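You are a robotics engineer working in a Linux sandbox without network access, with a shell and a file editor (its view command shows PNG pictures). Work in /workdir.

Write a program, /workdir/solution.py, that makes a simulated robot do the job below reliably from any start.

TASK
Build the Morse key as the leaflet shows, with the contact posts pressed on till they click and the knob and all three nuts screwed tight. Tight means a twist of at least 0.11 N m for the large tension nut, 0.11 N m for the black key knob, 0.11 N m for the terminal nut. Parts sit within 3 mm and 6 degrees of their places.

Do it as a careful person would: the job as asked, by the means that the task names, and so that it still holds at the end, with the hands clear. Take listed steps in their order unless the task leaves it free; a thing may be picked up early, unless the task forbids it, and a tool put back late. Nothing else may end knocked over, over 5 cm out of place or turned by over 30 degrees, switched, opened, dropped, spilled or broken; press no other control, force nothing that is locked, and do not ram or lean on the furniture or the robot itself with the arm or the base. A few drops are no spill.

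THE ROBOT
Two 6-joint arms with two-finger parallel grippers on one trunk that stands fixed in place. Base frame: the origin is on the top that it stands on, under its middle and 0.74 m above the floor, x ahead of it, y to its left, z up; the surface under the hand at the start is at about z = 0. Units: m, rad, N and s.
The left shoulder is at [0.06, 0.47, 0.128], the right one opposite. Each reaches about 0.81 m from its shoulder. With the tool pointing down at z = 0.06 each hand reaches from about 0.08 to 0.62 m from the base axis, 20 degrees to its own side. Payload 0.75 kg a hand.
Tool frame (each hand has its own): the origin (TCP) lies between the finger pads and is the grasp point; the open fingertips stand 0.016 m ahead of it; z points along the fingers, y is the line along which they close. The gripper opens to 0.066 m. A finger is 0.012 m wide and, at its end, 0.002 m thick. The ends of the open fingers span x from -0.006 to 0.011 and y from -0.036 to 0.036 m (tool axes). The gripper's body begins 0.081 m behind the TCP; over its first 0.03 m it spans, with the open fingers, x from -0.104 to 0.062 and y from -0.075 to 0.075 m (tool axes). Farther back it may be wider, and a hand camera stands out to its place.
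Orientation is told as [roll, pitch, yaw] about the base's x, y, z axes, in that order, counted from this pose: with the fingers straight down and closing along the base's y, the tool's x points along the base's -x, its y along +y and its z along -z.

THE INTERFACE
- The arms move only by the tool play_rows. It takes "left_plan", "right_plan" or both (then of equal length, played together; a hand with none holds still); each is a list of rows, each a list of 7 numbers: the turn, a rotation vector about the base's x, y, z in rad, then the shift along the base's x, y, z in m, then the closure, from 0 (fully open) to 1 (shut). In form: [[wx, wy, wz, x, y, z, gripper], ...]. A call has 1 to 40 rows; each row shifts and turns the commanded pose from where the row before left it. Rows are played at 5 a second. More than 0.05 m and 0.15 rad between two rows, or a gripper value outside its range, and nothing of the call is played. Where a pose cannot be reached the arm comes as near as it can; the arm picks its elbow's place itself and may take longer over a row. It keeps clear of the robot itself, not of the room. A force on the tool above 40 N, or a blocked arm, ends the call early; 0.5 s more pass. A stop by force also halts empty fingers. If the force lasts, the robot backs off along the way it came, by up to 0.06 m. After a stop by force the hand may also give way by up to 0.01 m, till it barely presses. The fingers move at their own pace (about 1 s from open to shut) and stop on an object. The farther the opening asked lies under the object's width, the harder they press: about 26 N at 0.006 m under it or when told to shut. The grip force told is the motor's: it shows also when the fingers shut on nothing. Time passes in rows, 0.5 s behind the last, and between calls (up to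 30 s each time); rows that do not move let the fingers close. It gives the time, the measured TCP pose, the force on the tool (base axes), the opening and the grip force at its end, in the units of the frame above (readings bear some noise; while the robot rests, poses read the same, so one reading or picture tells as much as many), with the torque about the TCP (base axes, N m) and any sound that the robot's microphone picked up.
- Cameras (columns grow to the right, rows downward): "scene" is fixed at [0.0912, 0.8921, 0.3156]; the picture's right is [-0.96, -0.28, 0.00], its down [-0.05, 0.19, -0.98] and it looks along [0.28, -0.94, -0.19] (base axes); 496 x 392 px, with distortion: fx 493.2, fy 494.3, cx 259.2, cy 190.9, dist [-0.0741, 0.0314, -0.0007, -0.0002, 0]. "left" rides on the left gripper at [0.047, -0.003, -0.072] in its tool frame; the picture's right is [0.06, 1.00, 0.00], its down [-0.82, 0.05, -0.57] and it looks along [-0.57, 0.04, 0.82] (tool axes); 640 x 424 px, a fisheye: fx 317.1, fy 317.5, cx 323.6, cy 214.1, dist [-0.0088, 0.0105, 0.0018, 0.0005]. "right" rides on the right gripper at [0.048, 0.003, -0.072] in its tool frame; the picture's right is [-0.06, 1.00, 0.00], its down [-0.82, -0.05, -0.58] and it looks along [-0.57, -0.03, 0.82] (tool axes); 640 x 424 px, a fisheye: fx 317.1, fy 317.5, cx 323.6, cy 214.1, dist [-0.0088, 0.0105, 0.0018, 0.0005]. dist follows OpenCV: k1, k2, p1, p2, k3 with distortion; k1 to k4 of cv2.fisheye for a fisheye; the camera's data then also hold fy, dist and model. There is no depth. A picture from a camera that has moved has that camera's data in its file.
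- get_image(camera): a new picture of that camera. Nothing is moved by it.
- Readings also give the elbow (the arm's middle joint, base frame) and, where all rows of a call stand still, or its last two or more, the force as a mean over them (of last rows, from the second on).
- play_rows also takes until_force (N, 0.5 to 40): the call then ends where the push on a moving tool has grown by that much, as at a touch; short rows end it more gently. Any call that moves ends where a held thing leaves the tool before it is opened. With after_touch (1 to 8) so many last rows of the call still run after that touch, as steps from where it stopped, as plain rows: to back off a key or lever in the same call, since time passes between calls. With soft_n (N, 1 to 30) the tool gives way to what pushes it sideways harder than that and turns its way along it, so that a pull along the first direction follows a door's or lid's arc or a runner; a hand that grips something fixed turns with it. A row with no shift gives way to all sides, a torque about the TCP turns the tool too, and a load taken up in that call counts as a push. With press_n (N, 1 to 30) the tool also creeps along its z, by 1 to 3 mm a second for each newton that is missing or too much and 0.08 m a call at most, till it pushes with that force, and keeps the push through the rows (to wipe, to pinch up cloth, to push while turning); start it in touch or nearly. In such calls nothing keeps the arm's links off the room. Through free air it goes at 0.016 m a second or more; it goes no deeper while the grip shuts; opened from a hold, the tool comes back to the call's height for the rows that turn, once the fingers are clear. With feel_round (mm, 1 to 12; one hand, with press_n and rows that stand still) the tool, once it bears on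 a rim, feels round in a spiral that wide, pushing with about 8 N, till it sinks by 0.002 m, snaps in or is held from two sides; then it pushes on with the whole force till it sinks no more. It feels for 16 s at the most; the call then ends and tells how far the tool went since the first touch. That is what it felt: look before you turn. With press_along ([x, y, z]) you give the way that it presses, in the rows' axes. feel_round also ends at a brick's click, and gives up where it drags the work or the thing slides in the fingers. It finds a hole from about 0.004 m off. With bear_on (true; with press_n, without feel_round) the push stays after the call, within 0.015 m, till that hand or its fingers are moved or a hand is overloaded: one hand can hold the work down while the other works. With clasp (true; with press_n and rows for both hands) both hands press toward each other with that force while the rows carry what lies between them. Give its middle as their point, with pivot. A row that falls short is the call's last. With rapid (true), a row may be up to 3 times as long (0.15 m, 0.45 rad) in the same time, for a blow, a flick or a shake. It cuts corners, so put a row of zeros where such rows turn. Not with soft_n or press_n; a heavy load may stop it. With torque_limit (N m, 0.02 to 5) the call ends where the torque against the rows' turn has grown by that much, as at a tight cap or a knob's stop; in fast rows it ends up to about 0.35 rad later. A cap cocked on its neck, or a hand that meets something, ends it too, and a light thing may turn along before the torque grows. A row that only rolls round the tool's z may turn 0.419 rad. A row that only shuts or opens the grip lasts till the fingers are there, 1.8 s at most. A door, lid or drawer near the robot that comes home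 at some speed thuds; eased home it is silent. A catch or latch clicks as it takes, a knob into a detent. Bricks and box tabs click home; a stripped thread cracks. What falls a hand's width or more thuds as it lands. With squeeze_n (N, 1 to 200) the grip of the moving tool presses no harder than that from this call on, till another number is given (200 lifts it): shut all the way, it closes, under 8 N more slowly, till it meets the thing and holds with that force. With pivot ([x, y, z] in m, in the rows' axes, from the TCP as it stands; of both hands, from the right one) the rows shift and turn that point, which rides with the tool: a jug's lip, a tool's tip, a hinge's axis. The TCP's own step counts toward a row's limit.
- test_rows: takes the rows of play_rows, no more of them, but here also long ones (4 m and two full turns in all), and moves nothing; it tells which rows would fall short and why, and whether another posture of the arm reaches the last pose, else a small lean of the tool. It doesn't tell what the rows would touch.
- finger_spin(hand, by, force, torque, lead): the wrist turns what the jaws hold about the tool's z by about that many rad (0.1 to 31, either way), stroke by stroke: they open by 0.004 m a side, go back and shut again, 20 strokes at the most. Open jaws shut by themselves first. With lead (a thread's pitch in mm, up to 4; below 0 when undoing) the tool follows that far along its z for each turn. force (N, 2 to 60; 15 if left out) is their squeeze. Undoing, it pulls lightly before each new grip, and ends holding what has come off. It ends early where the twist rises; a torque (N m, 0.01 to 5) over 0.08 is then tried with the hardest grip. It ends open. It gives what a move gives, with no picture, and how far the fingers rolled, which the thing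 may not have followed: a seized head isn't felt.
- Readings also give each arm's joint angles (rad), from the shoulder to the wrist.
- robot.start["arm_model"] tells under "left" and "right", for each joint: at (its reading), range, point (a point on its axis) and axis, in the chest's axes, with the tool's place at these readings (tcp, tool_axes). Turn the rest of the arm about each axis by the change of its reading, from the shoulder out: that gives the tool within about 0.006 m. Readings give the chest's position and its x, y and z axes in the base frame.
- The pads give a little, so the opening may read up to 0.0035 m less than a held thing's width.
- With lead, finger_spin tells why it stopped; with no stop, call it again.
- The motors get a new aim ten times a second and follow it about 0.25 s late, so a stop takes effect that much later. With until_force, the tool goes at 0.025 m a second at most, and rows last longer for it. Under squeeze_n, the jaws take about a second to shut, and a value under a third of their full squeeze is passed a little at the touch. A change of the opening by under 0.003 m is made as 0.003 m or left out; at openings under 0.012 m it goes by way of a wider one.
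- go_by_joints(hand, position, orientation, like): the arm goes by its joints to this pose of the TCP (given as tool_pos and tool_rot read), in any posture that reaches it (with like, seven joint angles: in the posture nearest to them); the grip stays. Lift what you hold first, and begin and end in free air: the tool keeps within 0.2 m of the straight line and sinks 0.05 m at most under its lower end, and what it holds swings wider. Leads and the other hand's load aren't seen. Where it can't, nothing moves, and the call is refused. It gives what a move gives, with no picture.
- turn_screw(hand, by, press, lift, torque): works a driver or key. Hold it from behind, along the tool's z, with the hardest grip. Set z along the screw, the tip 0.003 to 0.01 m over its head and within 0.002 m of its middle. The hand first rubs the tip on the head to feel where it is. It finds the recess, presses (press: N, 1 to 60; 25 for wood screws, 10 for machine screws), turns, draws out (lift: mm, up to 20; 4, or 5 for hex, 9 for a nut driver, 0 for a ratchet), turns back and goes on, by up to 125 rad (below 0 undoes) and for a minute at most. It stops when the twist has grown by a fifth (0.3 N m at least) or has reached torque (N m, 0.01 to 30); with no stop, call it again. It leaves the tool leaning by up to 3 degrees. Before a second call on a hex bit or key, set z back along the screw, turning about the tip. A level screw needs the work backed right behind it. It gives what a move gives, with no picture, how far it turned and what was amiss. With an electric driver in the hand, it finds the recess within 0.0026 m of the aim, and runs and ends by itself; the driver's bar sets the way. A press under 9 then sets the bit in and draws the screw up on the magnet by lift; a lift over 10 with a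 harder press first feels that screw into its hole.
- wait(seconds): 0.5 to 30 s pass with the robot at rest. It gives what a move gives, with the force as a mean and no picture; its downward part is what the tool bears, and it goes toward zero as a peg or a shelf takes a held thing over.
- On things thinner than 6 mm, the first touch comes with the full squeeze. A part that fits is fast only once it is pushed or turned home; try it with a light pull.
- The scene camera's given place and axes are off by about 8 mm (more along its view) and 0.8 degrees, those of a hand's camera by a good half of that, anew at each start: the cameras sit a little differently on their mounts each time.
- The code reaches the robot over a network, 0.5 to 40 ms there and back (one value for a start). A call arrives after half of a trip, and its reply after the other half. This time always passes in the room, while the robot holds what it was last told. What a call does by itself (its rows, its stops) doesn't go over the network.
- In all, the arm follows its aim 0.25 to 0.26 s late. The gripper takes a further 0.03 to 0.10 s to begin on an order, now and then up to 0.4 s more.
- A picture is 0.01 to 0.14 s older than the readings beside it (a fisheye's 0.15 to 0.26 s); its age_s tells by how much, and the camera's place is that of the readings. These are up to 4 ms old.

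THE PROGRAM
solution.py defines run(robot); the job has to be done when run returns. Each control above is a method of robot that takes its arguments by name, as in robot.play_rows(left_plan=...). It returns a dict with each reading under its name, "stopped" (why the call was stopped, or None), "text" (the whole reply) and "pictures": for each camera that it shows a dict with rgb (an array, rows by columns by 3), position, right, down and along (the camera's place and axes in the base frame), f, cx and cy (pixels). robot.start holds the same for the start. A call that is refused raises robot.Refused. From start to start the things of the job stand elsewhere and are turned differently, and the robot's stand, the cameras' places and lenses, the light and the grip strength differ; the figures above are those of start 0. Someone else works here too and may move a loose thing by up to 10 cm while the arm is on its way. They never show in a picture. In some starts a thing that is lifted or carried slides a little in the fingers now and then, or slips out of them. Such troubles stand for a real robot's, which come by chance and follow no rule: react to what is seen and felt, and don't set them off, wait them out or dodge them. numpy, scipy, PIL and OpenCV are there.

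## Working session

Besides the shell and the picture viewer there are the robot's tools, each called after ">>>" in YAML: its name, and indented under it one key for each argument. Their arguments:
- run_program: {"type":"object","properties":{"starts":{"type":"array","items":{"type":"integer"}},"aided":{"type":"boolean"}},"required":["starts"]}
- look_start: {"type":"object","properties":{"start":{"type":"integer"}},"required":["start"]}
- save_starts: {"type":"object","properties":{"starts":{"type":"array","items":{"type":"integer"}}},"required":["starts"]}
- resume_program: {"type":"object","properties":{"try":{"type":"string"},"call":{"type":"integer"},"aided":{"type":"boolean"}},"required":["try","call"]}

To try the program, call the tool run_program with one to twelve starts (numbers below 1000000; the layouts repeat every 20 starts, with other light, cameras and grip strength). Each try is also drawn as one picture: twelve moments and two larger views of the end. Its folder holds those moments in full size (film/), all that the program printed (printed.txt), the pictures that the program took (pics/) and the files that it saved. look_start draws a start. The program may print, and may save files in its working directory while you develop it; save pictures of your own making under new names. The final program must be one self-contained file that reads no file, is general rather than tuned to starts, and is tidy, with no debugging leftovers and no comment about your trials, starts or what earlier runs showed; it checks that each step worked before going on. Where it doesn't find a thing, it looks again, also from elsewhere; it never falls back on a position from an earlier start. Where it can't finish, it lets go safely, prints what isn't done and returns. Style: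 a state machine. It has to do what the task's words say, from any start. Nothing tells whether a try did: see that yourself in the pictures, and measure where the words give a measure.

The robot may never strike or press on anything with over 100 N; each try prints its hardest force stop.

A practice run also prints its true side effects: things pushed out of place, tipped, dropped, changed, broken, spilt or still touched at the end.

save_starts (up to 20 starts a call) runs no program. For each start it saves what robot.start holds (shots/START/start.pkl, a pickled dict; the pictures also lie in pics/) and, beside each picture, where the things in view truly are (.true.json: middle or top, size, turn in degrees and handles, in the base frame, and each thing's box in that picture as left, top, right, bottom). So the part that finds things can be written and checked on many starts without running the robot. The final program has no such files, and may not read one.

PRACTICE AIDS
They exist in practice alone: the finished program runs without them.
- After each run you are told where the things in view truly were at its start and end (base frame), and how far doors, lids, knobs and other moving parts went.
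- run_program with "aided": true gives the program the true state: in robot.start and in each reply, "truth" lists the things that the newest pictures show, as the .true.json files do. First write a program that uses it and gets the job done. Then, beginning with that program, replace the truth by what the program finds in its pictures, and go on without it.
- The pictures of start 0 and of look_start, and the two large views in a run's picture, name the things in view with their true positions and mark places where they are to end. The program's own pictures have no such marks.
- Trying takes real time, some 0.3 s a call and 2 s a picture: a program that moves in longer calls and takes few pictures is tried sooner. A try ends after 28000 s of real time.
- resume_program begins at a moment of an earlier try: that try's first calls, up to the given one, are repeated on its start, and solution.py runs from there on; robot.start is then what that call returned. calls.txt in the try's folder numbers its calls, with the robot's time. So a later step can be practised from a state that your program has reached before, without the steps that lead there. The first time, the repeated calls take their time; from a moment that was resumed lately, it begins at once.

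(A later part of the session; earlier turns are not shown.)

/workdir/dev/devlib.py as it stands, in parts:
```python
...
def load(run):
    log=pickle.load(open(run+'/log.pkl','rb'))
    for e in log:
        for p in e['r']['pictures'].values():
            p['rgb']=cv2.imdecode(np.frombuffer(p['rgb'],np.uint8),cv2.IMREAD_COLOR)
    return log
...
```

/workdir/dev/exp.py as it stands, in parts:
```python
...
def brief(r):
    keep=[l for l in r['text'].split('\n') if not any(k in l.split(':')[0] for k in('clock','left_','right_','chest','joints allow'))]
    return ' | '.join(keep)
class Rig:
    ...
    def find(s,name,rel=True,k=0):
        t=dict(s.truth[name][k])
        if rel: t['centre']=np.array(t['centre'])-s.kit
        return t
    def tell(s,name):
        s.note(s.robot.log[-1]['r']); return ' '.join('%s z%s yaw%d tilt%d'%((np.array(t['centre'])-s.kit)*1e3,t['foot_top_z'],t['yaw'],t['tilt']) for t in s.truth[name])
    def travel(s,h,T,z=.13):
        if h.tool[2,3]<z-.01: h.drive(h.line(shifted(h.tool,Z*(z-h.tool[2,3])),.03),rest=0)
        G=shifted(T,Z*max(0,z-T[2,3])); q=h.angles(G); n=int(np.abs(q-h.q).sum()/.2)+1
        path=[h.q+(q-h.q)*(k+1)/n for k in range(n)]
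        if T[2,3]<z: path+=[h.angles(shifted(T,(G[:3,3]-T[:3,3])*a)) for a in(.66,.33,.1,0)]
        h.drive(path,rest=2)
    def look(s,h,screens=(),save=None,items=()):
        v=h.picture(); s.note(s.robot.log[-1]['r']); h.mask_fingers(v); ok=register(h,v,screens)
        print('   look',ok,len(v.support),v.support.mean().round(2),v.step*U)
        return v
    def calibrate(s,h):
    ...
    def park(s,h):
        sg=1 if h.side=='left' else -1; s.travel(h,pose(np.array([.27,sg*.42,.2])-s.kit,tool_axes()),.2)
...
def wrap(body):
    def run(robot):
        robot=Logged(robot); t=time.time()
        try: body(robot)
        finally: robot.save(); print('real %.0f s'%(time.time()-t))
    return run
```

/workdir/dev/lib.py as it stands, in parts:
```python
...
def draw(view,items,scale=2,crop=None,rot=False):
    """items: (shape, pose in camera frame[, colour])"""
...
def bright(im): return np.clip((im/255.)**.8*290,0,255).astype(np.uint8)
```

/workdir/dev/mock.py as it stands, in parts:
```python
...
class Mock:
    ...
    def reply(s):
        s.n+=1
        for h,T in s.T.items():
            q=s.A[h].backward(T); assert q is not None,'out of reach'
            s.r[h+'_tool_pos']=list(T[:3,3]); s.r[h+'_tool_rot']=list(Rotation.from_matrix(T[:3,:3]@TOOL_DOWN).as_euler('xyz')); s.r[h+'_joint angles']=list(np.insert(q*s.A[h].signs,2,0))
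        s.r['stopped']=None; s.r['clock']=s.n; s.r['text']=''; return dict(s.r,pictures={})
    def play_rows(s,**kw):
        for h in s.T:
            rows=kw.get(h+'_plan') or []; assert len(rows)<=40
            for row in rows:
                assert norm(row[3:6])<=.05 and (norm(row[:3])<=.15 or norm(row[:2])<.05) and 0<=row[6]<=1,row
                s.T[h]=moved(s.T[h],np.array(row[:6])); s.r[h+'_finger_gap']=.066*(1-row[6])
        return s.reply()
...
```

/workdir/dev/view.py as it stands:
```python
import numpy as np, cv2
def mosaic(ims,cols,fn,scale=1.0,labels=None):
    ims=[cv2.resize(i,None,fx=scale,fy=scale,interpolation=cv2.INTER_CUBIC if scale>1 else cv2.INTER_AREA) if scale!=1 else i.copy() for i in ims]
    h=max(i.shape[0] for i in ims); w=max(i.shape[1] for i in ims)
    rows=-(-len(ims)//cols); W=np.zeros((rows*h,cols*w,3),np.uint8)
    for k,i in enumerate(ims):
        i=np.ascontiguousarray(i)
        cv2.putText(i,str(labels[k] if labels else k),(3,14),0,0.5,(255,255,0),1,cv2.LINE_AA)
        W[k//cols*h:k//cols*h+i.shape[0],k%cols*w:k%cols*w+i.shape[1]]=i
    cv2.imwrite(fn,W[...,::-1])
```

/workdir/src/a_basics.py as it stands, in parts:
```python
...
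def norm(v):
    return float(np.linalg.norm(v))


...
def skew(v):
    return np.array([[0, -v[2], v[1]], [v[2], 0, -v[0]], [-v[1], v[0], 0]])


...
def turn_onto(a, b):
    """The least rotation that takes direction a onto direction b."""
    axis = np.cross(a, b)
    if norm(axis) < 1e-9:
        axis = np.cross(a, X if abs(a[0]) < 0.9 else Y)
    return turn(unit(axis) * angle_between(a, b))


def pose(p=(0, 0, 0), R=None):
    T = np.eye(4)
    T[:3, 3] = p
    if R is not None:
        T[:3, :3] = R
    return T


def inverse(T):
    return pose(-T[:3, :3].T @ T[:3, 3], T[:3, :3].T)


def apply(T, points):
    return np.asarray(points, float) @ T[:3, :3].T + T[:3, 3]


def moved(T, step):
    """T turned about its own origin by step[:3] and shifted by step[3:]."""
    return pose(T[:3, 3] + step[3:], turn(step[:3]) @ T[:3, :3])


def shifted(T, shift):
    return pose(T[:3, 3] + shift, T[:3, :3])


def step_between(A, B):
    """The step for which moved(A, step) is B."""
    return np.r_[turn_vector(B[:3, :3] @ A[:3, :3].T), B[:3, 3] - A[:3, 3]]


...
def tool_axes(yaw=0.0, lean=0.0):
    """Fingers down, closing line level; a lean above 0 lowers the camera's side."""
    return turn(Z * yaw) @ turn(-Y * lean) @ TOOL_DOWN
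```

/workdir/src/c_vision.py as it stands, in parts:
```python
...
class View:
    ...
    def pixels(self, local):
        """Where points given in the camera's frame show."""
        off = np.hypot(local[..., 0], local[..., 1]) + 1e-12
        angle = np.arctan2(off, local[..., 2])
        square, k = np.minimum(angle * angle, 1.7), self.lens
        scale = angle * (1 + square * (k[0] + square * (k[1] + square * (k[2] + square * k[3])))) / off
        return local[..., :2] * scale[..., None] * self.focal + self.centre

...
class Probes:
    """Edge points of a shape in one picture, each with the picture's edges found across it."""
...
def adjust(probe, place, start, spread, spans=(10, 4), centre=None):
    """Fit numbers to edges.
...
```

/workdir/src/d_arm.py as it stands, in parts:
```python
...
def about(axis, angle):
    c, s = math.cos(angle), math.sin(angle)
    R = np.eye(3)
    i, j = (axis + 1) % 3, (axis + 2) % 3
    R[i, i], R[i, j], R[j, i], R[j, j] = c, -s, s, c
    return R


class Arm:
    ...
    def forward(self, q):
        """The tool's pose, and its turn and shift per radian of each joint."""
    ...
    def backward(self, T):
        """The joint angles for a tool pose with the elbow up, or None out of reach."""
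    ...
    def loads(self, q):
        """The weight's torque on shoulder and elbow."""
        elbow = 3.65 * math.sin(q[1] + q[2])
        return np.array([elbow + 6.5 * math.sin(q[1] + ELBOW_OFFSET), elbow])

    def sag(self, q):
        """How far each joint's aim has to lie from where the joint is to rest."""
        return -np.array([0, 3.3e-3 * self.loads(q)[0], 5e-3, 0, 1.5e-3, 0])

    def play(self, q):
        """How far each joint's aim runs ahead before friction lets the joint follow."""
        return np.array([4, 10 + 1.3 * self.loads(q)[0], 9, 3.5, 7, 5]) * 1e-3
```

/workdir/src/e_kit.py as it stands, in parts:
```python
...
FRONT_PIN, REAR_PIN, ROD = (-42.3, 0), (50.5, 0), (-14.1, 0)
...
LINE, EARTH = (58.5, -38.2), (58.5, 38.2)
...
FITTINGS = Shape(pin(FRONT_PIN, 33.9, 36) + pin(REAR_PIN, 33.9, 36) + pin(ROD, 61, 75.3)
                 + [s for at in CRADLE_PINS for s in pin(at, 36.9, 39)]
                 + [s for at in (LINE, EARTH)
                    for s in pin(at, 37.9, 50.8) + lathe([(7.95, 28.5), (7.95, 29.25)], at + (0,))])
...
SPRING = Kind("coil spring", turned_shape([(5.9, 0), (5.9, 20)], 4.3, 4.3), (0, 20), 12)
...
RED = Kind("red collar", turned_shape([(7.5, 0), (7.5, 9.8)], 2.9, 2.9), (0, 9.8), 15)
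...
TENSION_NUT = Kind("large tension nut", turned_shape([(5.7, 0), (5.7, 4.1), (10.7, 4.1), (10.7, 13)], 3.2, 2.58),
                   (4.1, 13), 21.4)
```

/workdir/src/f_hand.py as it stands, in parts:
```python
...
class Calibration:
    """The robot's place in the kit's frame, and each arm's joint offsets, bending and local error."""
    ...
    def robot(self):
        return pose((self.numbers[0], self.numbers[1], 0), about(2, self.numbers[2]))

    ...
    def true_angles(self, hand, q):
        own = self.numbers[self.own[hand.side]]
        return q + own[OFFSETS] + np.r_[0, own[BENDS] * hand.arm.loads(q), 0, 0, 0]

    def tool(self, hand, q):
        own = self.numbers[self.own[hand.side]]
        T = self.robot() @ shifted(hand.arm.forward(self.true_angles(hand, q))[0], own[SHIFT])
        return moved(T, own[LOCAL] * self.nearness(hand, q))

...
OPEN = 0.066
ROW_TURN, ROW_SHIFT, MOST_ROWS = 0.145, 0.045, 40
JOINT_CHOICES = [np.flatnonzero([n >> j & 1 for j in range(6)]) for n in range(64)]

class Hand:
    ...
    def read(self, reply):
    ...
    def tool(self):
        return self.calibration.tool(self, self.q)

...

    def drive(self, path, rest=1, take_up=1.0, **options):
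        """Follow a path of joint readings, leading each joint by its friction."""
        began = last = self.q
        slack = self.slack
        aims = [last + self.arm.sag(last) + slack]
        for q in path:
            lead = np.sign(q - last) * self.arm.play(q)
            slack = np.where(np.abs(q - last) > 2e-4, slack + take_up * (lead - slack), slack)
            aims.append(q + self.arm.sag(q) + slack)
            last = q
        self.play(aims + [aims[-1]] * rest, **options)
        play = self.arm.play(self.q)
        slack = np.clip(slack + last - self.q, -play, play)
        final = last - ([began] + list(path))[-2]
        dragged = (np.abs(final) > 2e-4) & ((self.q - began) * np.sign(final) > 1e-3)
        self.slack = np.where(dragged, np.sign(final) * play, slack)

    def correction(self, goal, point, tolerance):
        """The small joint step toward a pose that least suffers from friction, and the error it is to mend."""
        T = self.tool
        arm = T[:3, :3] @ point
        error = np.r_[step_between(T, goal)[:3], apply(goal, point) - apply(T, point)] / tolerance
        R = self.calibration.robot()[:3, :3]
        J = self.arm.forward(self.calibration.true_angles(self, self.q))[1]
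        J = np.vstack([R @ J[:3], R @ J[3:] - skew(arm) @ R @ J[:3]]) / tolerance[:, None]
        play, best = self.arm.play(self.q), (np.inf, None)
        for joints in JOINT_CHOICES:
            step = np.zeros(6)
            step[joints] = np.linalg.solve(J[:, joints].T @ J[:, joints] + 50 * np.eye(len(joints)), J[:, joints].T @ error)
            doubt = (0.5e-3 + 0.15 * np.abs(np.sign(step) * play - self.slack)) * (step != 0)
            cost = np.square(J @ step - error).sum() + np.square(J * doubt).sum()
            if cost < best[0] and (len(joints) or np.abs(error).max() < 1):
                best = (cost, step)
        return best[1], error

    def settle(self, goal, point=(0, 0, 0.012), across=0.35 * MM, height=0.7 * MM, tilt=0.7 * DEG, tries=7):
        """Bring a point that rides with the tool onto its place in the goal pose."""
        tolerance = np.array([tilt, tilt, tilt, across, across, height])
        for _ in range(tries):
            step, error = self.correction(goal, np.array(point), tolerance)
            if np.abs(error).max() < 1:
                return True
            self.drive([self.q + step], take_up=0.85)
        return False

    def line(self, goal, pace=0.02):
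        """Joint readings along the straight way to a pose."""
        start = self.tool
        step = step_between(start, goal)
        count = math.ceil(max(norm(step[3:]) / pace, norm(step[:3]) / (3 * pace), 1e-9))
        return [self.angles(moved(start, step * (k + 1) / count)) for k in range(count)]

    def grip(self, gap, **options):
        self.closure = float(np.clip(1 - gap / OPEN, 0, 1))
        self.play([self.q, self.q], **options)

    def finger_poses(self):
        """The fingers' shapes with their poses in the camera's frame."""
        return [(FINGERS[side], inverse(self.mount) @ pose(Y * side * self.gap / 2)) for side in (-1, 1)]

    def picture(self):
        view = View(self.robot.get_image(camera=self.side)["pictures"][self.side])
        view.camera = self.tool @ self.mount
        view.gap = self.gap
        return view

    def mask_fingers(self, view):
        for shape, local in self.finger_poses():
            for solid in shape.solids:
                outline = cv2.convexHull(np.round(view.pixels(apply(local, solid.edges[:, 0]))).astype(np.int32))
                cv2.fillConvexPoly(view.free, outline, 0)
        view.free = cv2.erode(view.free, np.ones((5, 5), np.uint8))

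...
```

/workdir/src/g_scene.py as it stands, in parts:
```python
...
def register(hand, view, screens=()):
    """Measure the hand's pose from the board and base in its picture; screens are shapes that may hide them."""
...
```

```bash
cd /workdir; cat > tmp/q.py <<'EOF'
import sys; sys.path.insert(0,'/workdir/dev')
from cal import *
np.set_printoptions(precision=1,suppress=True,linewidth=200,formatter={'float':lambda x:'%5.1f'%x})
log=load(sys.argv[1]); h='right'; A=Arm(log[0]['r'],h)
class R: start=log[0]['r']
H=Hand(R,h,Calibration()); C=None; k=0
for e in log:
    if e['name']!='play_rows' or h+'_plan' not in e['kw']: continue
    rows=np.array(e['kw'][h+'_plan']); q0=H.q; H.read(e['r'])
    if C is None: C=A.forward(q0+A.sag(q0))[0]
    c0=A.backward(C)
    for r in rows: C=moved(C,r[:6])
    c1=A.backward(C); k+=1
    if int(sys.argv[2])<=k<int(sys.argv[3]): print(len(rows),'dc',(c1-c0)*1e3,'dm',(H.q-q0)*1e3,'lead',(c1-H.q)*1e3,'F',H.force)
EOF
python tmp/q.py runs/009_start1 42 80
```

```text
2 dc [ -0.0  -0.9   4.5   0.0  -0.0   2.5] dm [  0.2  -1.2   4.7  -0.2  -0.4   0.2] lead [  3.3 -40.8  -4.5   0.5  -0.3   4.7] F [ 10.3  14.2   0.2]
2 dc [  0.0   0.0   0.0   0.0   0.0   0.0] dm [  0.3  -0.2   0.4   0.1   0.0   0.2] lead [  3.0 -40.6  -4.9   0.5  -0.3   4.5] F [ 10.0  13.9   0.1]
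2 dc [  1.0 -24.7 -94.9  -1.0 115.4   1.7] dm [ -0.6 -21.2 -84.8  -1.3 113.9   2.8] lead [  4.7 -44.0 -14.9   0.8   1.2   3.4] F [  1.5  -0.4  -7.4]
9 dc [-158.2 103.0  68.1  10.4 -126.5 -161.8] dm [-150.8  67.8  50.1   9.2 -118.1 -157.8] lead [ -2.7  -8.8   3.0   2.0  -7.2  -0.6] F [  1.2   2.3   6.1]
2 dc [  0.0  -0.0   0.0  -1.9  17.1   7.1] dm [ -0.0   0.4   5.6  -4.4   3.8   8.3] lead [ -2.7  -9.2  -2.5   4.5   6.1  -1.7] F [  0.4   1.5   3.4]
2 dc [ -0.0   0.1 -20.5   8.8   7.1 -12.3] dm [  0.2   2.7 -16.4   9.2  16.9  -9.8] lead [ -2.9 -11.8  -6.7   4.1  -3.7  -4.3] F [-11.2 -11.2  -2.1]
2 dc [  0.0   4.6  -1.6 -13.0  -0.0  14.8] dm [  0.0   0.3  -0.3  -6.5  -4.5   6.5] lead [ -2.9  -7.5  -7.9  -2.4   0.8   3.9] F [ -2.1  -2.6   4.3]
2 dc [ -0.0   1.0  -0.0  -0.5   2.9   0.0] dm [ -0.5   4.8   0.3  -5.8   5.9   9.7] lead [ -2.4 -11.3  -8.2   2.9  -2.2  -5.8] F [ -5.0  -6.3   0.5]
2 dc [ -0.0   0.0  -6.3  12.4   4.1 -10.8] dm [ -0.1   0.2  -6.6  13.9   6.4 -15.5] lead [ -2.4 -11.4  -7.8   1.3  -4.5  -1.1] F [ -5.7  -5.0   0.5]
2 dc [  0.0   0.0  -1.1 -13.5   0.0  13.3] dm [ -0.4   0.3  -0.8 -13.3  -1.5   9.3] lead [ -1.9 -11.7  -8.2   1.1  -2.9   2.9] F [ -4.1  -3.7   2.0]
2 dc [ -0.0   0.0  -0.0  12.9   0.7 -13.7] dm [ -0.0  -0.1  -0.2  13.5   0.1 -13.0] lead [ -1.9 -11.6  -8.1   0.4  -2.3   2.1] F [ -4.8  -5.6  -1.0]
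2 dc [  0.0   0.0   0.0   0.0   0.0   0.0] dm [  0.0   0.3  -0.5  -0.0   0.5   0.0] lead [ -1.9 -11.9  -7.5   0.4  -2.8   2.1] F [ -4.9  -5.0  -0.1]
2 dc [  0.0   4.5  -5.8 -10.7   0.0  16.0] dm [ -0.4   2.4  -5.6  -6.8  -0.1  15.6] lead [ -1.5  -9.7  -7.7  -3.5  -2.7   2.6] F [-12.3 -12.2  -2.9]
2 dc [ -0.0   1.9   0.0   9.1  -0.0 -17.1] dm [ -0.2  -0.5   0.1   2.4  -3.4 -10.2] lead [ -1.3  -7.4  -7.8   3.3   0.7  -4.4] F [ -0.3   0.0   3.2]
2 dc [ -0.0   2.2  -0.0   1.2   3.6  -0.0] dm [  1.1   2.3   0.0   2.9   2.1  -0.0] lead [ -2.4  -7.5  -7.8   1.6   2.2  -4.4] F [ -6.6  -7.2   0.0]
2 dc [ -0.0   0.0  -0.0 -10.3   1.5  11.5] dm [ -0.7   2.7  -1.3  -5.0   6.3   3.4] lead [ -1.7 -10.2  -6.5  -3.8  -2.6   3.7] F [ -7.4  -6.9   0.2]
2 dc [  0.0  -0.0  -3.9   8.1  -0.0  -0.0] dm [ -0.8   0.4  -1.7   2.2   1.6   1.1] lead [ -1.0 -10.6  -8.7   2.2  -4.3   2.5] F [ -4.8  -4.7   1.3]
2 dc [ -0.0  -0.0  -2.2   1.8  -0.0 -11.3] dm [ -0.8   0.4  -2.0   3.1  -0.4  -9.6] lead [ -0.1 -11.0  -9.0   0.9  -4.0   0.9] F [-11.0 -11.7  -2.1]
2 dc [  0.0   0.0  -0.0   0.6   0.1  13.1] dm [  0.2   0.5  -1.5   2.0  -0.4  12.3] lead [ -0.3 -11.5  -7.5  -0.5  -3.5   1.6] F [ -7.9  -7.7  -0.8]
2 dc [  0.0   0.0   0.0   0.0   0.0   0.0] dm [ -0.1   0.4  -1.0  -0.0   0.8  -0.1] lead [ -0.2 -11.8  -6.6  -0.5  -4.2   1.7] F [ -6.5  -7.4   0.4]
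2 dc [ -0.0  -0.1  -6.8 -20.6  14.7 -12.7] dm [ -0.2  -0.4  -0.3 -20.1   5.3 -12.1] lead [ -0.0 -11.5 -13.0  -1.0   5.2   1.2] F [ -9.7 -10.4  -2.8]
2 dc [  0.0  -0.0  -3.7  11.7   7.2  16.3] dm [  0.4   0.7  -7.0   8.6  13.3  10.9] lead [ -0.4 -12.2  -9.7   2.2  -0.9   6.5] F [-10.7 -10.8  -2.1]
2 dc [ -0.0   5.6  -1.4  -9.6  -0.0 -11.1] dm [ -0.3  -0.1  -0.4  -7.4  -1.9  -3.9] lead [ -0.1  -6.6 -10.7   0.0   0.9  -0.7] F [ -1.0  -0.9   2.9]
2 dc [  0.0   1.1   0.0  10.3  -0.0  -0.0] dm [  0.4   0.7  -0.0   7.6  -0.0  -1.1] lead [ -0.6  -6.2 -10.7   2.7   0.9   0.3] F [ -5.0  -4.7   2.4]
2 dc [  0.0   0.0  -0.0 -10.2   0.0  10.2] dm [ -0.3   2.9  -1.1 -11.1   2.7  10.7] lead [ -0.2  -9.1  -9.5   3.6  -1.7  -0.2] F [-10.1 -11.8  -2.3]
2 dc [ -0.0   0.1  -2.4  13.6   0.1 -16.9] dm [ -0.4   0.0  -1.2  13.9  -0.3 -12.1] lead [  0.1  -9.0 -10.8   3.3  -1.3  -5.1] F [ -2.1  -1.6   2.8]
2 dc [  0.0   0.0  -0.0 -11.4   0.0  11.4] dm [  0.1   0.1   0.4  -7.4  -0.3  -0.4] lead [  0.1  -9.1 -11.1  -0.7  -1.1   6.7] F [ -2.6  -2.3   1.9]
2 dc [  0.0   0.0   0.0   0.0   0.0   0.0] dm [  0.0   0.1   0.1  -0.0  -0.2  -0.0] lead [  0.1  -9.3 -11.2  -0.7  -0.9   6.7] F [ -2.4  -2.8   2.0]
2 dc [  0.0   8.9  -1.9  14.0  -0.0   2.4] dm [  0.1   3.2   0.0   9.8  -1.8   3.8] lead [ -0.0  -3.5 -13.2   3.6   0.8   5.2] F [ -4.4  -5.1   1.4]
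2 dc [ -0.0   1.8  -0.0  -7.9   0.0   0.0] dm [ -0.4   5.5  -1.5   0.3   0.4   4.9] lead [  0.3  -7.2 -11.7  -4.6   0.5   0.3] F [-11.1 -11.7  -2.3]
2 dc [ -0.0  -0.0  -4.5  -1.3   4.3 -11.2] dm [  0.5   0.1  -1.1  -7.9   1.6  -5.1] lead [ -0.2  -7.4 -15.1   2.0   3.2  -5.7] F [-10.4 -11.7  -1.7]
2 dc [  0.0   0.0  -2.3  11.3   2.6  -0.7] dm [  0.2   2.4  -9.7   9.7   9.1  -5.3] lead [ -0.4  -9.8  -7.7   3.5  -3.2  -1.2] F [-11.2 -11.3  -1.8]
2 dc [  0.0   3.5  -0.0 -10.9   2.4  13.2] dm [ -0.3   2.8  -0.1 -11.1  -0.4  12.5] lead [ -0.1  -9.1  -7.6   3.7  -0.5  -0.4] F [ -8.1  -9.1  -0.8]
2 dc [ -0.0   0.1  -1.3  12.9   4.1 -16.6] dm [ -0.2   0.6   0.3  13.6  -0.3 -12.6] lead [  0.2  -9.7  -9.2   3.0   4.0  -4.4] F [ -0.8  -1.5   2.0]
2 dc [ -0.0  -0.0  -2.4 -12.1   5.5  12.4] dm [  0.2   0.6  -3.4  -9.4   8.2   7.8] lead [ -0.0 -10.3  -8.2   0.2   1.3   0.2] F [ -0.5  -0.9   2.5]
2 dc [  0.0   0.0   0.0   0.0   0.0   0.0] dm [ -0.2   0.3   0.2  -0.2  -0.3   0.4] lead [  0.1 -10.5  -8.4   0.5   1.7  -0.1] F [ -1.6  -1.0   3.1]
2 dc [ 11.5  -0.0  -9.8  -7.1  22.0   6.5] dm [  8.9  -0.5   0.1  -5.6  15.3   3.6] lead [  2.7 -10.1 -18.3  -1.0   8.3   2.8] F [ -9.2 -10.8  -2.3]
2 dc [  0.0   0.0  -9.1  -4.0   5.7   4.3] dm [  0.2   1.1 -15.7   0.4  12.0   0.4] lead [  2.6 -11.1 -11.7  -5.3   2.0   6.7] F [-10.4 -12.3  -2.7]
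```

```bash
cd /workdir; cat > solution.py <<'EOF'
import sys; sys.path.insert(0,'/workdir/dev')
from exp import *
def body(robot):
    cal=Calibration(); H={h:Hand(robot,h,cal) for h in('left','right')}; sg=dict(left=1,right=-1); Q={}
    for h in H:
        p=[.36,.1*sg[h],.13]; robot.go_by_joints(hand=h,position=p,orientation=[0,0,0]); Q[h]=H[h].arm.backward(pose(p,tool_axes()))
    def go(d):
        plans={}
        for h in H:
            a=Q[h]; b=a+d; ex=np.array([0,.010,0,0,0,0]) if d[1]==0 else np.array([0,0,0,0,0,.04])
            P=[H[h].arm.forward(q)[0] for q in([a,b+ex,b,b] if h=='right' else [a,b,b,b])]; Q[h]=b
            plans[h+'_plan']=[list(map(float,step_between(x,y)))+[0] for x,y in zip(P,P[1:])]
        r=robot.play_rows(**plans)
        for h in H: H[h].read(r)
        return [H[h].q for h in H]
    go(np.array([0,.03,0,0,0,0])); go(np.array([0,-.045,0,0,0,0]));go(np.array([0,.001,0,0,0,0]))
    out={}
    for j,st in((0,2),(3,2.5),(4,3),(2,4),(1,6)):
        e=np.eye(6)[j]*1e-3; rec=[go(e*st*5)]
        for s in[1]*4+[-1]*10+[1]*10: rec.append(go(e*st*s))
        rec=np.array(rec); d=np.diff(rec,axis=0)*1e3; out[j]=rec
        for k,h in enumerate(H): print(j,st,h,' '.join('%.1f'%x for x in d[:,k,j]),'others',np.abs(np.delete(d[:,k],j,1)).max(0).round(1))
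    pickle.dump(out,open('out.pkl','wb'))
run=wrap(body)
EOF
python dev/mock.py 2>&1 | tail -2
```

```text
real 0 s
mock ok 130
```

>>> run_program:
  starts: [1]
  aided: true

```text
start 1: the program ran to its end; ended at 146 s after 130 calls; force stops 0; side effects: none; picture: runs/010_start1/film.png
truly, at the start (base frame, m): brass bearing cradle middle [0.438, 0.136, 0.027], turned 74.0 degrees; coil spring middle [0.297, -0.236, 0.02], turned 11.0 degrees; brass key lever middle [0.388, -0.361, 0.022], turned -32.0 degrees; white bush middle [0.165, -0.109, 0.007], turned 104.0 degrees; brown finger plate middle [0.38, -0.31, 0.02], turned -90.0 degrees; green collar middle [0.398, 0.213, 0.015], turned -169.0 degrees; red collar middle [0.199, -0.28, 0.015], turned -31.0 degrees; contact post middle [0.433, -0.002, 0.017], turned -95.0 degrees; contact post middle [0.472, 0.018, 0.007], turned -135.0 degrees; large tension nut middle [0.292, -0.185, 0.017], turned 28.0 degrees; black key knob middle [0.29, -0.31, 0.024], turned -90.0 degrees; terminal nut middle [0.193, -0.031, 0.017], turned -147.0 degrees; terminal nut middle [0.217, 0.188, 0.017], turned 117.0 degrees; morse key base middle [0.32, -0.07, 0.043], turned -90.0 degrees; beige job board middle [0.32, -0.07, 0.012], turned -90.0 degrees; morse key leaflet middle [0.589, -0.074, 0.133], turned -90.0 degrees
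truly, at the end (base frame, m): brass bearing cradle middle [0.438, 0.136, 0.027], turned 74.0 degrees; coil spring middle [0.297, -0.236, 0.02], turned 11.0 degrees; brass key lever middle [0.388, -0.361, 0.022], turned -32.0 degrees; white bush middle [0.165, -0.109, 0.007], turned 104.0 degrees; brown finger plate middle [0.38, -0.31, 0.02], turned -90.0 degrees; green collar middle [0.398, 0.213, 0.015], turned -169.0 degrees; red collar middle [0.199, -0.28, 0.015], turned -31.0 degrees; contact post middle [0.433, -0.002, 0.017], turned -95.0 degrees; contact post middle [0.472, 0.018, 0.007], turned -135.0 degrees; large tension nut middle [0.292, -0.185, 0.017], turned 28.0 degrees; black key knob middle [0.29, -0.31, 0.024], turned -90.0 degrees; terminal nut middle [0.193, -0.031, 0.017], turned -147.0 degrees; terminal nut middle [0.217, 0.188, 0.017], turned 117.0 degrees; morse key base middle [0.32, -0.07, 0.043], turned -90.0 degrees; beige job board middle [0.32, -0.07, 0.012], turned -90.0 degrees; morse key leaflet middle [0.589, -0.074, 0.133], turned -90.0 degrees
0 2 left 1.1 3.9 0.3 1.6 0.3 0.3 -0.5 -0.3 -1.4 -3.2 -1.8 -0.7 -3.3 -1.7 -0.9 0.2 0.1 3.7 0.1 2.0 2.7 1.3 3.2 3.2 others [1.1 2.  2.8 8.5 4.7]
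0 2 right 1.6 2.1 3.4 0.6 -0.0 0.2 -3.4 0.3 -0.0 -2.9 -2.5 -1.7 -2.0 -2.7 -0.0 0.1 0.3 1.6 1.6 3.2 2.9 3.0 1.2 1.4 others [0.9 4.  3.2 5.7 4.4]
3 2.5 left 0.4 10.4 0.0 0.0 0.0 -0.0 -3.0 0.0 0.0 -4.0 -3.1 -4.7 0.1 -2.9 -0.0 -0.1 3.4 0.0 0.1 4.3 0.0 3.4 4.9 0.0 others [0.6 0.8 1.3 1.5 1.4]
3 2.5 right 5.1 0.2 4.8 -0.2 -0.9 -2.6 -0.9 -2.5 -3.0 -1.2 -2.9 -1.4 -3.1 0.0 -0.0 0.8 0.9 1.8 6.4 0.8 0.4 6.3 0.1 1.2 others [0.6 0.8 3.2 8.2 1.2]
4 3 left -0.4 4.1 2.2 0.2 0.0 5.2 -2.2 0.1 -3.6 0.4 -0.9 -2.2 -1.3 -10.5 -1.4 0.0 0.0 -0.3 13.7 0.2 -0.1 0.2 5.3 0.0 others [0.6 0.7 1.  2.4 0.5]
4 3 right 2.8 5.6 3.7 5.9 -10.9 3.6 -7.0 -3.7 -0.8 -3.9 -0.9 -1.5 2.8 -7.4 5.9 4.7 0.4 1.8 5.7 -0.1 3.9 1.9 4.3 0.1 others [0.9 1.2 5.2 1.5 5.1]
2 4 left 8.9 4.0 1.5 2.6 0.5 -0.3 -1.0 -0.6 -6.9 -2.1 -5.8 -3.8 -6.8 -0.6 -0.4 -0.1 6.5 5.2 0.9 8.1 4.3 1.5 5.0 1.7 others [0.6 1.6 5.  7.2 1. ]
2 4 right 1.9 5.7 1.1 4.1 1.8 -2.0 -3.5 -6.8 -1.0 -10.5 1.0 -0.7 -1.3 -9.1 -0.1 0.1 0.4 7.3 5.4 4.1 2.8 3.3 4.5 5.6 others [ 0.9  1.4  3.6 10.2  2.5]
1 6 left 6.5 4.8 5.1 10.0 0.7 -0.1 -0.0 0.3 -0.5 -0.5 -0.2 -13.4 -1.9 -0.9 -0.6 -0.7 -0.1 0.0 -0.6 0.3 0.1 6.8 3.6 7.9 others [0.8 1.3 1.9 4.  1.2]
1 6 right 6.1 8.1 6.4 4.9 -0.3 0.1 -0.1 -0.2 -0.5 -2.6 -6.4 -4.2 -6.1 -0.1 -3.5 -0.4 -0.2 0.1 -0.3 -0.5 4.0 7.6 4.0 10.4 others [0.8 4.2 4.  8.  6.1]
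real 140 s
```

```bash
cd /workdir; python - <<'EOF'
s=open('solution.py').read()
s=s.replace("""ex=np.array([0,.010,0,0,0,0]) if d[1]==0 else np.array([0,0,0,0,0,.04])
            P=[H[h].arm.forward(q)[0] for q in([a,b+ex,b,b] if h=='right' else [a,b,b,b])]""","""ex=np.array([0,0,0,0,0,1.])
            P=[H[h].arm.forward(q)[0] for q in([a,b+.015*ex,b-.015*ex,b+.015*ex,b-.015*ex,b+.02*ex,b,b] if h=='right' else [a,b+.06*ex,b,b,b,b,b,b])]""")
s=s.replace("((0,2),(3,2.5),(4,3),(2,4),(1,6))","((3,2.5),(4,3),(2,4))")
open('solution.py','w').write(s)
EOF
python dev/mock.py 2>&1 | tail -1
```

```text
mock ok 80
```

>>> run_program:
  starts: [1]
  aided: true

```text
start 1: the program ran to its end; ended at 152 s after 80 calls; force stops 0; side effects: none; picture: runs/011_start1/film.png
truly, at the start (base frame, m): brass bearing cradle middle [0.438, 0.136, 0.027], turned 74.0 degrees; coil spring middle [0.297, -0.236, 0.02], turned 11.0 degrees; brass key lever middle [0.388, -0.361, 0.022], turned -32.0 degrees; white bush middle [0.165, -0.109, 0.007], turned 104.0 degrees; brown finger plate middle [0.38, -0.31, 0.02], turned -90.0 degrees; green collar middle [0.398, 0.213, 0.015], turned -169.0 degrees; red collar middle [0.199, -0.28, 0.015], turned -31.0 degrees; contact post middle [0.433, -0.002, 0.017], turned -95.0 degrees; contact post middle [0.472, 0.018, 0.007], turned -135.0 degrees; large tension nut middle [0.292, -0.185, 0.017], turned 28.0 degrees; black key knob middle [0.29, -0.31, 0.024], turned -90.0 degrees; terminal nut middle [0.193, -0.031, 0.017], turned -147.0 degrees; terminal nut middle [0.217, 0.188, 0.017], turned 117.0 degrees; morse key base middle [0.32, -0.07, 0.043], turned -90.0 degrees; beige job board middle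 [0.32, -0.07, 0.012], turned -90.0 degrees; morse key leaflet middle [0.589, -0.074, 0.133], turned -90.0 degrees
truly, at the end (base frame, m): brass bearing cradle middle [0.438, 0.136, 0.027], turned 74.0 degrees; coil spring middle [0.297, -0.236, 0.02], turned 11.0 degrees; brass key lever middle [0.388, -0.361, 0.022], turned -32.0 degrees; white bush middle [0.165, -0.109, 0.007], turned 104.0 degrees; brown finger plate middle [0.38, -0.31, 0.02], turned -90.0 degrees; green collar middle [0.398, 0.213, 0.015], turned -169.0 degrees; red collar middle [0.199, -0.28, 0.015], turned -31.0 degrees; contact post middle [0.433, -0.002, 0.017], turned -95.0 degrees; contact post middle [0.472, 0.018, 0.007], turned -135.0 degrees; large tension nut middle [0.292, -0.185, 0.017], turned 28.0 degrees; black key knob middle [0.29, -0.31, 0.024], turned -90.0 degrees; terminal nut middle [0.193, -0.031, 0.017], turned -147.0 degrees; terminal nut middle [0.217, 0.188, 0.017], turned 117.0 degrees; morse key base middle [0.32, -0.07, 0.043], turned -90.0 degrees; beige job board middle [0.32, -0.07, 0.012], turned -90.0 degrees; morse key leaflet middle [0.589, -0.074, 0.133], turned -90.0 degrees
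3 2.5 left 7.7 -0.5 1.2 4.8 -1.9 0.4 -3.6 -3.0 -1.4 -4.6 0.0 -2.3 -3.2 -4.4 0.3 3.8 0.6 0.4 3.9 7.7 -3.0 2.0 5.2 1.0 others [0.8 1.2 1.4 7.4 9.3]
3 2.5 right 3.2 3.5 -0.8 2.8 -0.5 0.2 -1.3 -3.9 -4.7 1.2 -9.2 0.2 0.8 -3.5 -0.1 0.1 4.8 -0.6 -0.2 6.8 -0.9 6.6 0.6 5.3 others [0.8 1.7 3.9 6.2 8.3]
4 3 left 5.0 0.9 5.3 0.1 -8.2 0.2 0.3 -3.9 -2.4 -2.8 -6.1 0.9 -4.8 3.3 0.3 -0.0 0.2 -1.1 9.0 -0.5 1.8 0.2 2.9 5.9 others [1.  1.1 3.6 3.2 6. ]
4 3 right -2.5 6.6 2.2 4.1 -0.8 0.5 -11.6 -0.5 0.3 0.4 -1.5 -1.7 -15.9 0.8 6.9 -0.8 2.5 7.9 6.2 -3.5 4.9 0.4 4.1 -2.5 others [0.8 0.7 4.3 4.2 7.4]
2 4 left 2.7 7.2 1.2 3.2 1.0 -2.1 -0.9 -0.9 -1.2 -8.9 -7.3 -3.0 0.0 -4.4 -3.4 0.3 0.5 2.8 6.6 0.6 3.3 4.5 2.7 7.0 others [0.9 0.7 5.7 5.4 8.1]
2 4 right 2.9 2.8 1.6 2.6 3.6 -2.3 -4.8 -4.0 -3.4 -6.3 -6.0 -2.1 -3.9 -5.1 -4.4 4.2 7.5 0.2 7.4 6.4 2.7 2.5 2.4 3.3 others [0.9 1.2 5.6 6.6 6. ]
real 152 s
```

```bash
cd /workdir
python - <<'EOF'
s=open('src/d_arm.py').read()
s=s.replace("[4, 10 + 1.3 * self.loads(q)[0], 9, 3.5, 7, 5]","[3.5, 10 + 1.3 * self.loads(q)[0], 7.5, 3, 5.5, 3.5]")
open('src/d_arm.py','w').write(s)
s=open('src/f_hand.py').read()
a=s.index("    def drive("); b=s.index("    def correction(")
s=s[:a]+'''    def drive(self, path, rest=1, take_up=1.0, **options):
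        """Follow a path of joint readings; a moving joint's aim leads by its friction, an idle one's is centred."""
        began = last = self.q
        aims = [last + self.arm.sag(last) + self.slack]
        for q in path:
            slack = take_up * np.clip((q - last) / 3e-4, -1, 1) * self.arm.play(q)
            aims.append(q + self.arm.sag(q) + slack)
            last = q
        self.play(aims + [aims[-1]] * rest, **options)
        play = self.arm.play(self.q)
        slack = np.clip(slack + last - self.q, -play, play)
        way = np.sign(self.q - began)
        if len(path) == 1 or np.array_equal(way, np.sign(last - path[-2])) or True:
            way = way if len(path) == 1 else np.where(way == np.sign(last - path[-2]), way, 0)
            trust = np.clip(np.abs(self.q - began) / JITTER / 4 - 0.2, 0, 0.8) * np.abs(way)
            slack += trust * (way * play - slack)
        self.slack = slack

'''+s[b:]
s=s.replace("JOINT_CHOICES =","JITTER = np.array([1, 2, 2, 1.8, 3, 3]) * 1e-3\nJOINT_CHOICES =")
s=s.replace("doubt = (0.5e-3 + 0.15 * np.abs(np.sign(step) * play - self.slack)) * (step != 0)","doubt = (0.8 * JITTER + 0.08 * np.abs(np.sign(step) * play - self.slack)) * (step != 0)")
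s=s.replace("across=0.35 * MM, height=0.7 * MM, tilt=0.7 * DEG","across=0.5 * MM, height=1.0 * MM, tilt=0.8 * DEG")
s=s.replace("self.drive([self.q + step], take_up=0.85)","self.drive([self.q + (0.7 if np.abs(error).max() < 3 else 1) * step], take_up=0.9)")
open('src/f_hand.py','w').write(s)
EOF
cat >> dev/exp.py <<'EOF'
def fit_held(h,v,kind,guess,spread=np.array([2*DEG,4*DEG,.01*DEG,2*MM,.7*MM,1.2*MM])):
    place=lambda x:[inverse(h.mount)@moved(guess,x)]
    probe=lambda P,span:[Probes(v,kind.shape,P[0],span,any_contrast,h.finger_poses())]
    x,cov,sup=adjust(probe,place,np.zeros(6),spread,(14,8,4))
    print('   held',x*U,np.sqrt(np.diag(cov))*U,sup[0].mean().round(2),'gap %.1f'%(h.gap*1e3))
    return moved(guess,x)
def snap(r,h,v,items,name,w=110):
    r.n+=1; c=v.pixels(apply(inverse(h.mount),(0,0,.018)))
    cv2.imwrite('s%02d_%s.png'%(r.n,name),np.hstack([bright(draw(v,it,1.5,(c,w),True)) for it in([],items)])[...,::-1])
def settle(h,G,point=(0,0,.012),**kw):
    n=len(h.robot.log); ok=h.settle(G,point,**kw); e=step_between(G@pose(point),h.tool@pose(point))*U
    print('   settle',ok,len(h.robot.log)-n,e)
def pick(r,h,kind,yaw,tip,k=0,x=.001,gap=None,spin=0):
    """upright part; tip = fingertip height over its underside"""
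    for it in range(3):
        t=r.find(kind.name,k=k); P=pose(np.r_[t['centre'][:2],t['centre'][2]-kind.height/2],about(2,(t['yaw']*DEG+spin)))
        R=tool_axes(yaw); G=pose(P[:3,3]+Z*(tip+.016)-R[:,0]*x,R); h.closure=1-(kind.grip_width+.014)/OPEN
        r.travel(h,shifted(G,Z*.04),.11); r.look(h)
        if norm(r.find(kind.name,k=k)['centre']-t['centre'])<.002: break
    h.drive(h.line(shifted(G,Z*.006),.012)); settle(h,G)
    h.grip(0); print('   gripped',h.gap,brief(h.reply)); T=h.tool
    h.drive(h.line(shifted(T,Z*.04)),rest=2); v=h.picture(); held=fit_held(h,v,kind,inverse(T)@P); snap(r,h,v,[(kind.shape,inverse(h.mount)@held)],'held')
    return held
def hover(r,h,kind,held,seat,yaw,over,screens=(),off=(0,0,0)):
    R=tool_axes(yaw); R=turn_onto(R@held[:3,2],Z)@R
    G=pose(np.array(seat)+off-R@held[:3,3],R)
    r.travel(h,shifted(G,Z*(over+.012)),.125); v=h.picture(); new=fit_held(h,v,kind,held); h.mask_fingers(v); register(h,v,list(screens)+[(kind.shape,h.tool@new)])
    G=pose(np.array(seat)+off-R@new[:3,3],R)
    h.drive(h.line(shifted(G,Z*(over+.003)),.005)); settle(h,shifted(G,Z*over),new[:3,3],tries=10)
    return G,new
def state(r,h,kind,held,seat,tag=''):
    print('   %s'%tag,(apply(h.tool,held[:3,3])-seat)*1e3,'F',h.force,'gap %.1f'%(h.gap*1e3),h.reply['stopped'] or '',brief(h.reply)[:200])
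def sink(h,G,point,dz):
    """one small step down by shoulder and elbow"""
    T=h.tool; R=h.calibration.robot()[:3,:3]; J=h.arm.forward(h.calibration.true_angles(h,h.q))[1]; Jp=R@J[3:]-skew(T[:3,:3]@point)@R@J[:3]
    step=np.zeros(6); step[[1,2]]=np.linalg.lstsq(Jp[:,[1,2]],-Z*dz,rcond=None)[0]; h.drive([h.q+step])
EOF
cat > solution.py <<'EOF'
import sys; sys.path.insert(0,'/workdir/dev')
from exp import *
def body(robot):
    r=Rig(robot); L,R=r.H['left'],r.H['right']; r.park(L); r.calibrate(R); h=R
    for kind,tip,seat,top,yaw in((RED,.002,(*LINE,29.25),50.8,0.3),(SPRING,.006,(*ROD,28.4),75.3,.3),(TENSION_NUT,.003,(*EARTH,29.25),50.8,.6)):
        print(kind.name); seat=np.array(seat)*MM; over=top*MM-seat[2]+.002
        held=pick(r,h,kind,0.5,tip); G,held=hover(r,h,kind,held,seat,yaw,over); print('   call',len(robot.log)-1)
        for k in range(6): sink(h,G,held[:3,3],.002); state(r,h,kind,held,seat)
        v=h.picture(); snap(r,h,v,[(kind.shape,inverse(h.mount)@held),(FITTINGS,inverse(v.camera),(0,255,255))],'on'); print('  ',r.tell(kind.name))
        if kind is TENSION_NUT:
            for k in range(3):
                h.read(robot.finger_spin(hand=h.side,by=12.5,force=15,torque=.13,lead=1.5)); state(r,h,kind,held,seat,'spin'); h.closure=1-h.gap/OPEN
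                v=h.picture(); snap(r,h,v,[(FITTINGS,inverse(v.camera),(0,255,255))],'spun'); print('  ',r.tell(kind.name),h.reply['clock'])
        else:
            h.drive(h.line(shifted(G,Z*.002),.004)); state(r,h,kind,held,seat); h.grip(kind.grip_width+.012)
        h.drive(h.line(shifted(h.tool,Z*.06))); r.look(h); print('  ',r.tell(kind.name))
run=wrap(body)
EOF
python dev/mock.py 2>&1 | tail -3
```

```text
   [ -28. -115.   17.] z[0.01, 0.023] yaw28 tilt0
real 1 s
mock ok 105
```

>>> run_program:
  starts: [1]
  aided: true

```text
start 1: the program ran to its end; ended at 209 s after 95 calls; force stops 0; side effects: none; picture: runs/012_start1/film.png
truly, at the start (base frame, m): brass bearing cradle middle [0.438, 0.136, 0.027], turned 74.0 degrees; coil spring middle [0.297, -0.236, 0.02], turned 11.0 degrees; brass key lever middle [0.388, -0.361, 0.022], turned -32.0 degrees; white bush middle [0.165, -0.109, 0.007], turned 104.0 degrees; brown finger plate middle [0.38, -0.31, 0.02], turned -90.0 degrees; green collar middle [0.398, 0.213, 0.015], turned -169.0 degrees; red collar middle [0.199, -0.28, 0.015], turned -31.0 degrees; contact post middle [0.433, -0.002, 0.017], turned -95.0 degrees; contact post middle [0.472, 0.018, 0.007], turned -135.0 degrees; large tension nut middle [0.292, -0.185, 0.017], turned 28.0 degrees; black key knob middle [0.29, -0.31, 0.024], turned -90.0 degrees; terminal nut middle [0.193, -0.031, 0.017], turned -147.0 degrees; terminal nut middle [0.217, 0.188, 0.017], turned 117.0 degrees; morse key base middle [0.32, -0.07, 0.043], turned -90.0 degrees; beige job board middle [0.32, -0.07, 0.012], turned -90.0 degrees; morse key leaflet middle [0.589, -0.074, 0.133], turned -90.0 degrees
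truly, at the end (base frame, m): brass bearing cradle middle [0.438, 0.136, 0.027], turned 74.0 degrees; coil spring middle [0.305, -0.07, 0.038], turned -5.0 degrees; brass key lever middle [0.388, -0.361, 0.022], turned -32.0 degrees; white bush middle [0.165, -0.109, 0.007], turned 104.0 degrees; brown finger plate middle [0.38, -0.31, 0.02], turned -90.0 degrees; green collar middle [0.398, 0.213, 0.015], turned -169.0 degrees; red collar middle [0.378, -0.108, 0.035], turned -50.0 degrees; contact post middle [0.433, -0.002, 0.017], turned -95.0 degrees; contact post middle [0.472, 0.018, 0.007], turned -135.0 degrees; large tension nut middle [0.378, -0.032, 0.037], turned -85.0 degrees; black key knob middle [0.29, -0.31, 0.024], turned -90.0 degrees; terminal nut middle [0.193, -0.031, 0.017], turned -147.0 degrees; terminal nut middle [0.217, 0.188, 0.017], turned 117.0 degrees; morse key base middle [0.32, -0.07, 0.043], turned -90.0 degrees; beige job board middle [0.32, -0.07, 0.012], turned -90.0 degrees; duster middle [0.302, 0.401, 0.018], its own corners [[0.232, 0.376, 0.001], [0.18, 0.428, 0.007], [0.45, 0.406, 0.001], [0.328, 0.286, 0.001]], 28% lying open
il spring
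   look True 177 0.66 [ 0.3  -0.3  -0.12 -0.23  0.71 -1.09]
   settle True 2 [-0.01  0.67 -0.14 -0.04  0.15  0.71]
   gripped 0.0104 
   held [ 1.14 -5.86  0.   -1.2  -0.42  0.89] [0.56 0.62 0.01 0.34 0.17 0.62] 0.65 gap 10.4
   held [ 1.4  -1.62  0.   -0.77 -0.44  0.11] [0.52 0.65 0.01 0.35 0.15 0.62] 0.63 gap 10.4
   settle True 5 [ 0.01 -0.34 -0.03 -0.02  0.05  0.51]
   call 50
    [ 0.19  0.55 49.1 ] F [-6.  -9.5  0.9] gap 10.4  
    [ 0.62  1.04 47.83] F [-3.7 -5.2  1.9] gap 10.4  
    [ 0.82  1.19 45.11] F [ -8.8 -13.4  -2. ] gap 10.4  
    [ 0.74  1.   42.21] F [ -8.4 -11.2  -1.9] gap 10.4  
    [ 1.23  1.28 41.3 ] F [-4.8 -6.2  3.4] gap 10.4  
    [ 0.97  1.27 37.5 ] F [ -8.3 -12.7  -0.6] gap 10.4  
   [-13.   1.  75.] z[0.065, 0.086] yaw-4 tilt6
    [0.12 0.79 0.69] F [0.8 1.9 5.6] gap 10.4  
   look True 524 0.69 [ 0.05 -0.12  0.03 -0.15  0.47 -0.7 ]
   [-15.   0.  38.] z[0.028, 0.048] yaw-5 tilt0
large tension nut
   look True 324 0.49 [-0.14 -0.18 -0.25 -0.26  0.04 -0.34]
   settle True 2 [-0.33  0.45  0.12 -0.24  0.14 -0.26]
   gripped 0.0202 
   held [ 0.21 -0.18 -0.   -0.03  0.39  0.46] [1.03 1.01 0.01 0.34 0.21 0.44] 0.74 gap 20.2
   held [ 0.18 -0.49  0.   -0.12 -0.07  0.01] [1.13 1.05 0.01 0.36 0.23 0.46] 0.71 gap 20.2
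   settle True 7 [ 0.05 -0.04  0.11  0.24 -0.19 -0.82]
   call 80
    [ 0.19  0.92 23.52] F [-13.1 -17.5  -3.2] gap 20.2  
    [ 0.09  1.02 23.43] F [-3.5 -4.7  1.9] gap 20.2  
    [-0.29  1.12 21.22] F [-11.6 -16.   -1.5] gap 20.2  
    [-0.15  1.29 20.91] F [-12.7 -19.6  -1.2] gap 20.2  
    [ 0.09  1.44 20.72] F [2.5 1.8 8.2] gap 20.2  
    [ 0.36  1.6  20.  ] F [ 5.7  6.  11.2] gap 20.2  
   [59. 39. 56.] z[0.049, 0.062] yaw34 tilt1
   spin [-1.33  0.63 11.  ] F [-10.1 -15.3  -3.5] gap 20.3 the arm has no room for the strokes fingers rolled: 2.688 | strokes: 5 | stopped: the arm has no room for the strokes
   [58. 38. 39.] z[0.032, 0.046] yaw-94 tilt1 150.4
   spin [-1.11  0.34  5.75] F [0.6 3.9 0.6] gap 20.3 the arm has no room for the strokes fingers rolled: 0.052 | strokes: 3 | stopped: the arm has no room for the strokes
   [58. 38. 37.] z[0.031, 0.044] yaw-85 tilt1 181.2
   spin [-0.69  0.54  5.23] F [ 7.  11.2  2.9] gap 20.3 the arm has no room for the strokes fingers rolled: 0.052 | strokes: 3 | stopped: the arm has no room for the strokes
   [58. 38. 37.] z[0.03, 0.043] yaw-85 tilt0 207.1
   look True 442 0.5 [-0.25  0.58 -0.05  0.92 -0.08 -1.26]
   [58. 38. 37.] z[0.03, 0.043] yaw-85 tilt0
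real 378 s
```

```bash
cd /workdir; sed -n 6,26p runs/012_start1/printed.txt | cut -c1-200; cat > dev/sn.py <<'EOF'
import sys,glob; sys.path.insert(0,'/workdir/dev')
from view import *
fs=[f for a in sys.argv[3:] for f in sorted(glob.glob(a))]
mosaic([cv2.imread(f)[...,::-1] for f in fs],int(sys.argv[1]),'/workdir/tmp/m0.png',float(sys.argv[2]),[f.split('/')[-1][:-4] for f in fs])
EOF
python dev/sn.py 3 0.8 'runs/012_start1/s0*.png'; tail -22 runs/012_start1/calls.txt | tr '\n' ';'
```

```text
red collar
   look True 141 0.76 [-0.04  0.03 -0.17  0.61  0.17 -1.06]
   settle True 2 [-0.5   0.46 -0.12  0.02 -0.41  0.69]
   gripped 0.0131 
   held [-0.65 -0.46  0.   -0.48 -0.27  0.32] [1.08 1.1  0.01 0.35 0.18 0.58] 0.75 gap 13.1
   held [ 0.14  0.94  0.    0.15 -0.05 -0.06] [1.09 1.09 0.01 0.36 0.18 0.59] 0.75 gap 13.1
   settle True 1 [-0.02  0.43 -0.1  -0.01  0.12  0.33]
   call 22
    [ 0.5   0.52 22.15] F [-11.2 -11.7  -2.1] gap 13.1  
    [ 0.68  0.71 21.65] F [-5.2 -4.2  2.3] gap 13.1  
    [ 1.24  1.67 20.66] F [-0.7 -1.2  4.9] gap 13.1  
    [ 1.24  1.71 20.48] F [-6.5 -6.6  4.8] gap 13.1  
    [ 1.42  1.8  20.28] F [-2.8 -3.1  7.8] gap 13.1  
    [ 1.29  1.61 19.76] F [-11.5 -12.3   7.2] gap 13.1  
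   [ 59. -37.  54.] z[0.049, 0.06] yaw-48 tilt2
    [ 0.68  0.69 -0.54] F [4.  1.6 9.4] gap 13.1  
   look True 555 0.65 [-0.06  0.05 -0.1  -0.47  0.44 -0.33]
   [ 58. -38.  35.] z[0.03, 0.04] yaw-50 tilt0
coil spring
   look True 177 0.66 [ 0.3  -0.3  -0.12 -0.23  0.71 -1.09]
   settle True 2 [-0.01  0.67 -0.14 -0.04  0.15  0.71]
74 93.4 s play_rows;75 94.3 s play_rows;76 95.2 s play_rows;77 96.2 s play_rows;78 97.1 s play_rows;79 98.0 s play_rows;80 98.9 s play_rows;81 99.8 s play_rows;82 100.7 s play_rows;83 101.6 s play_rows;84 102.5 s play_rows;85 103.5 s play_rows;86 104.4 s play_rows;87 104.4 s get_image;88 150.4 s finger_spin;89 150.4 s get_image;90 181.2 s finger_spin;91 181.2 s get_image;92 207.1 s finger_spin;93 207.1 s get_image;94 208.8 s play_rows;95 208.8 s get_image;
```

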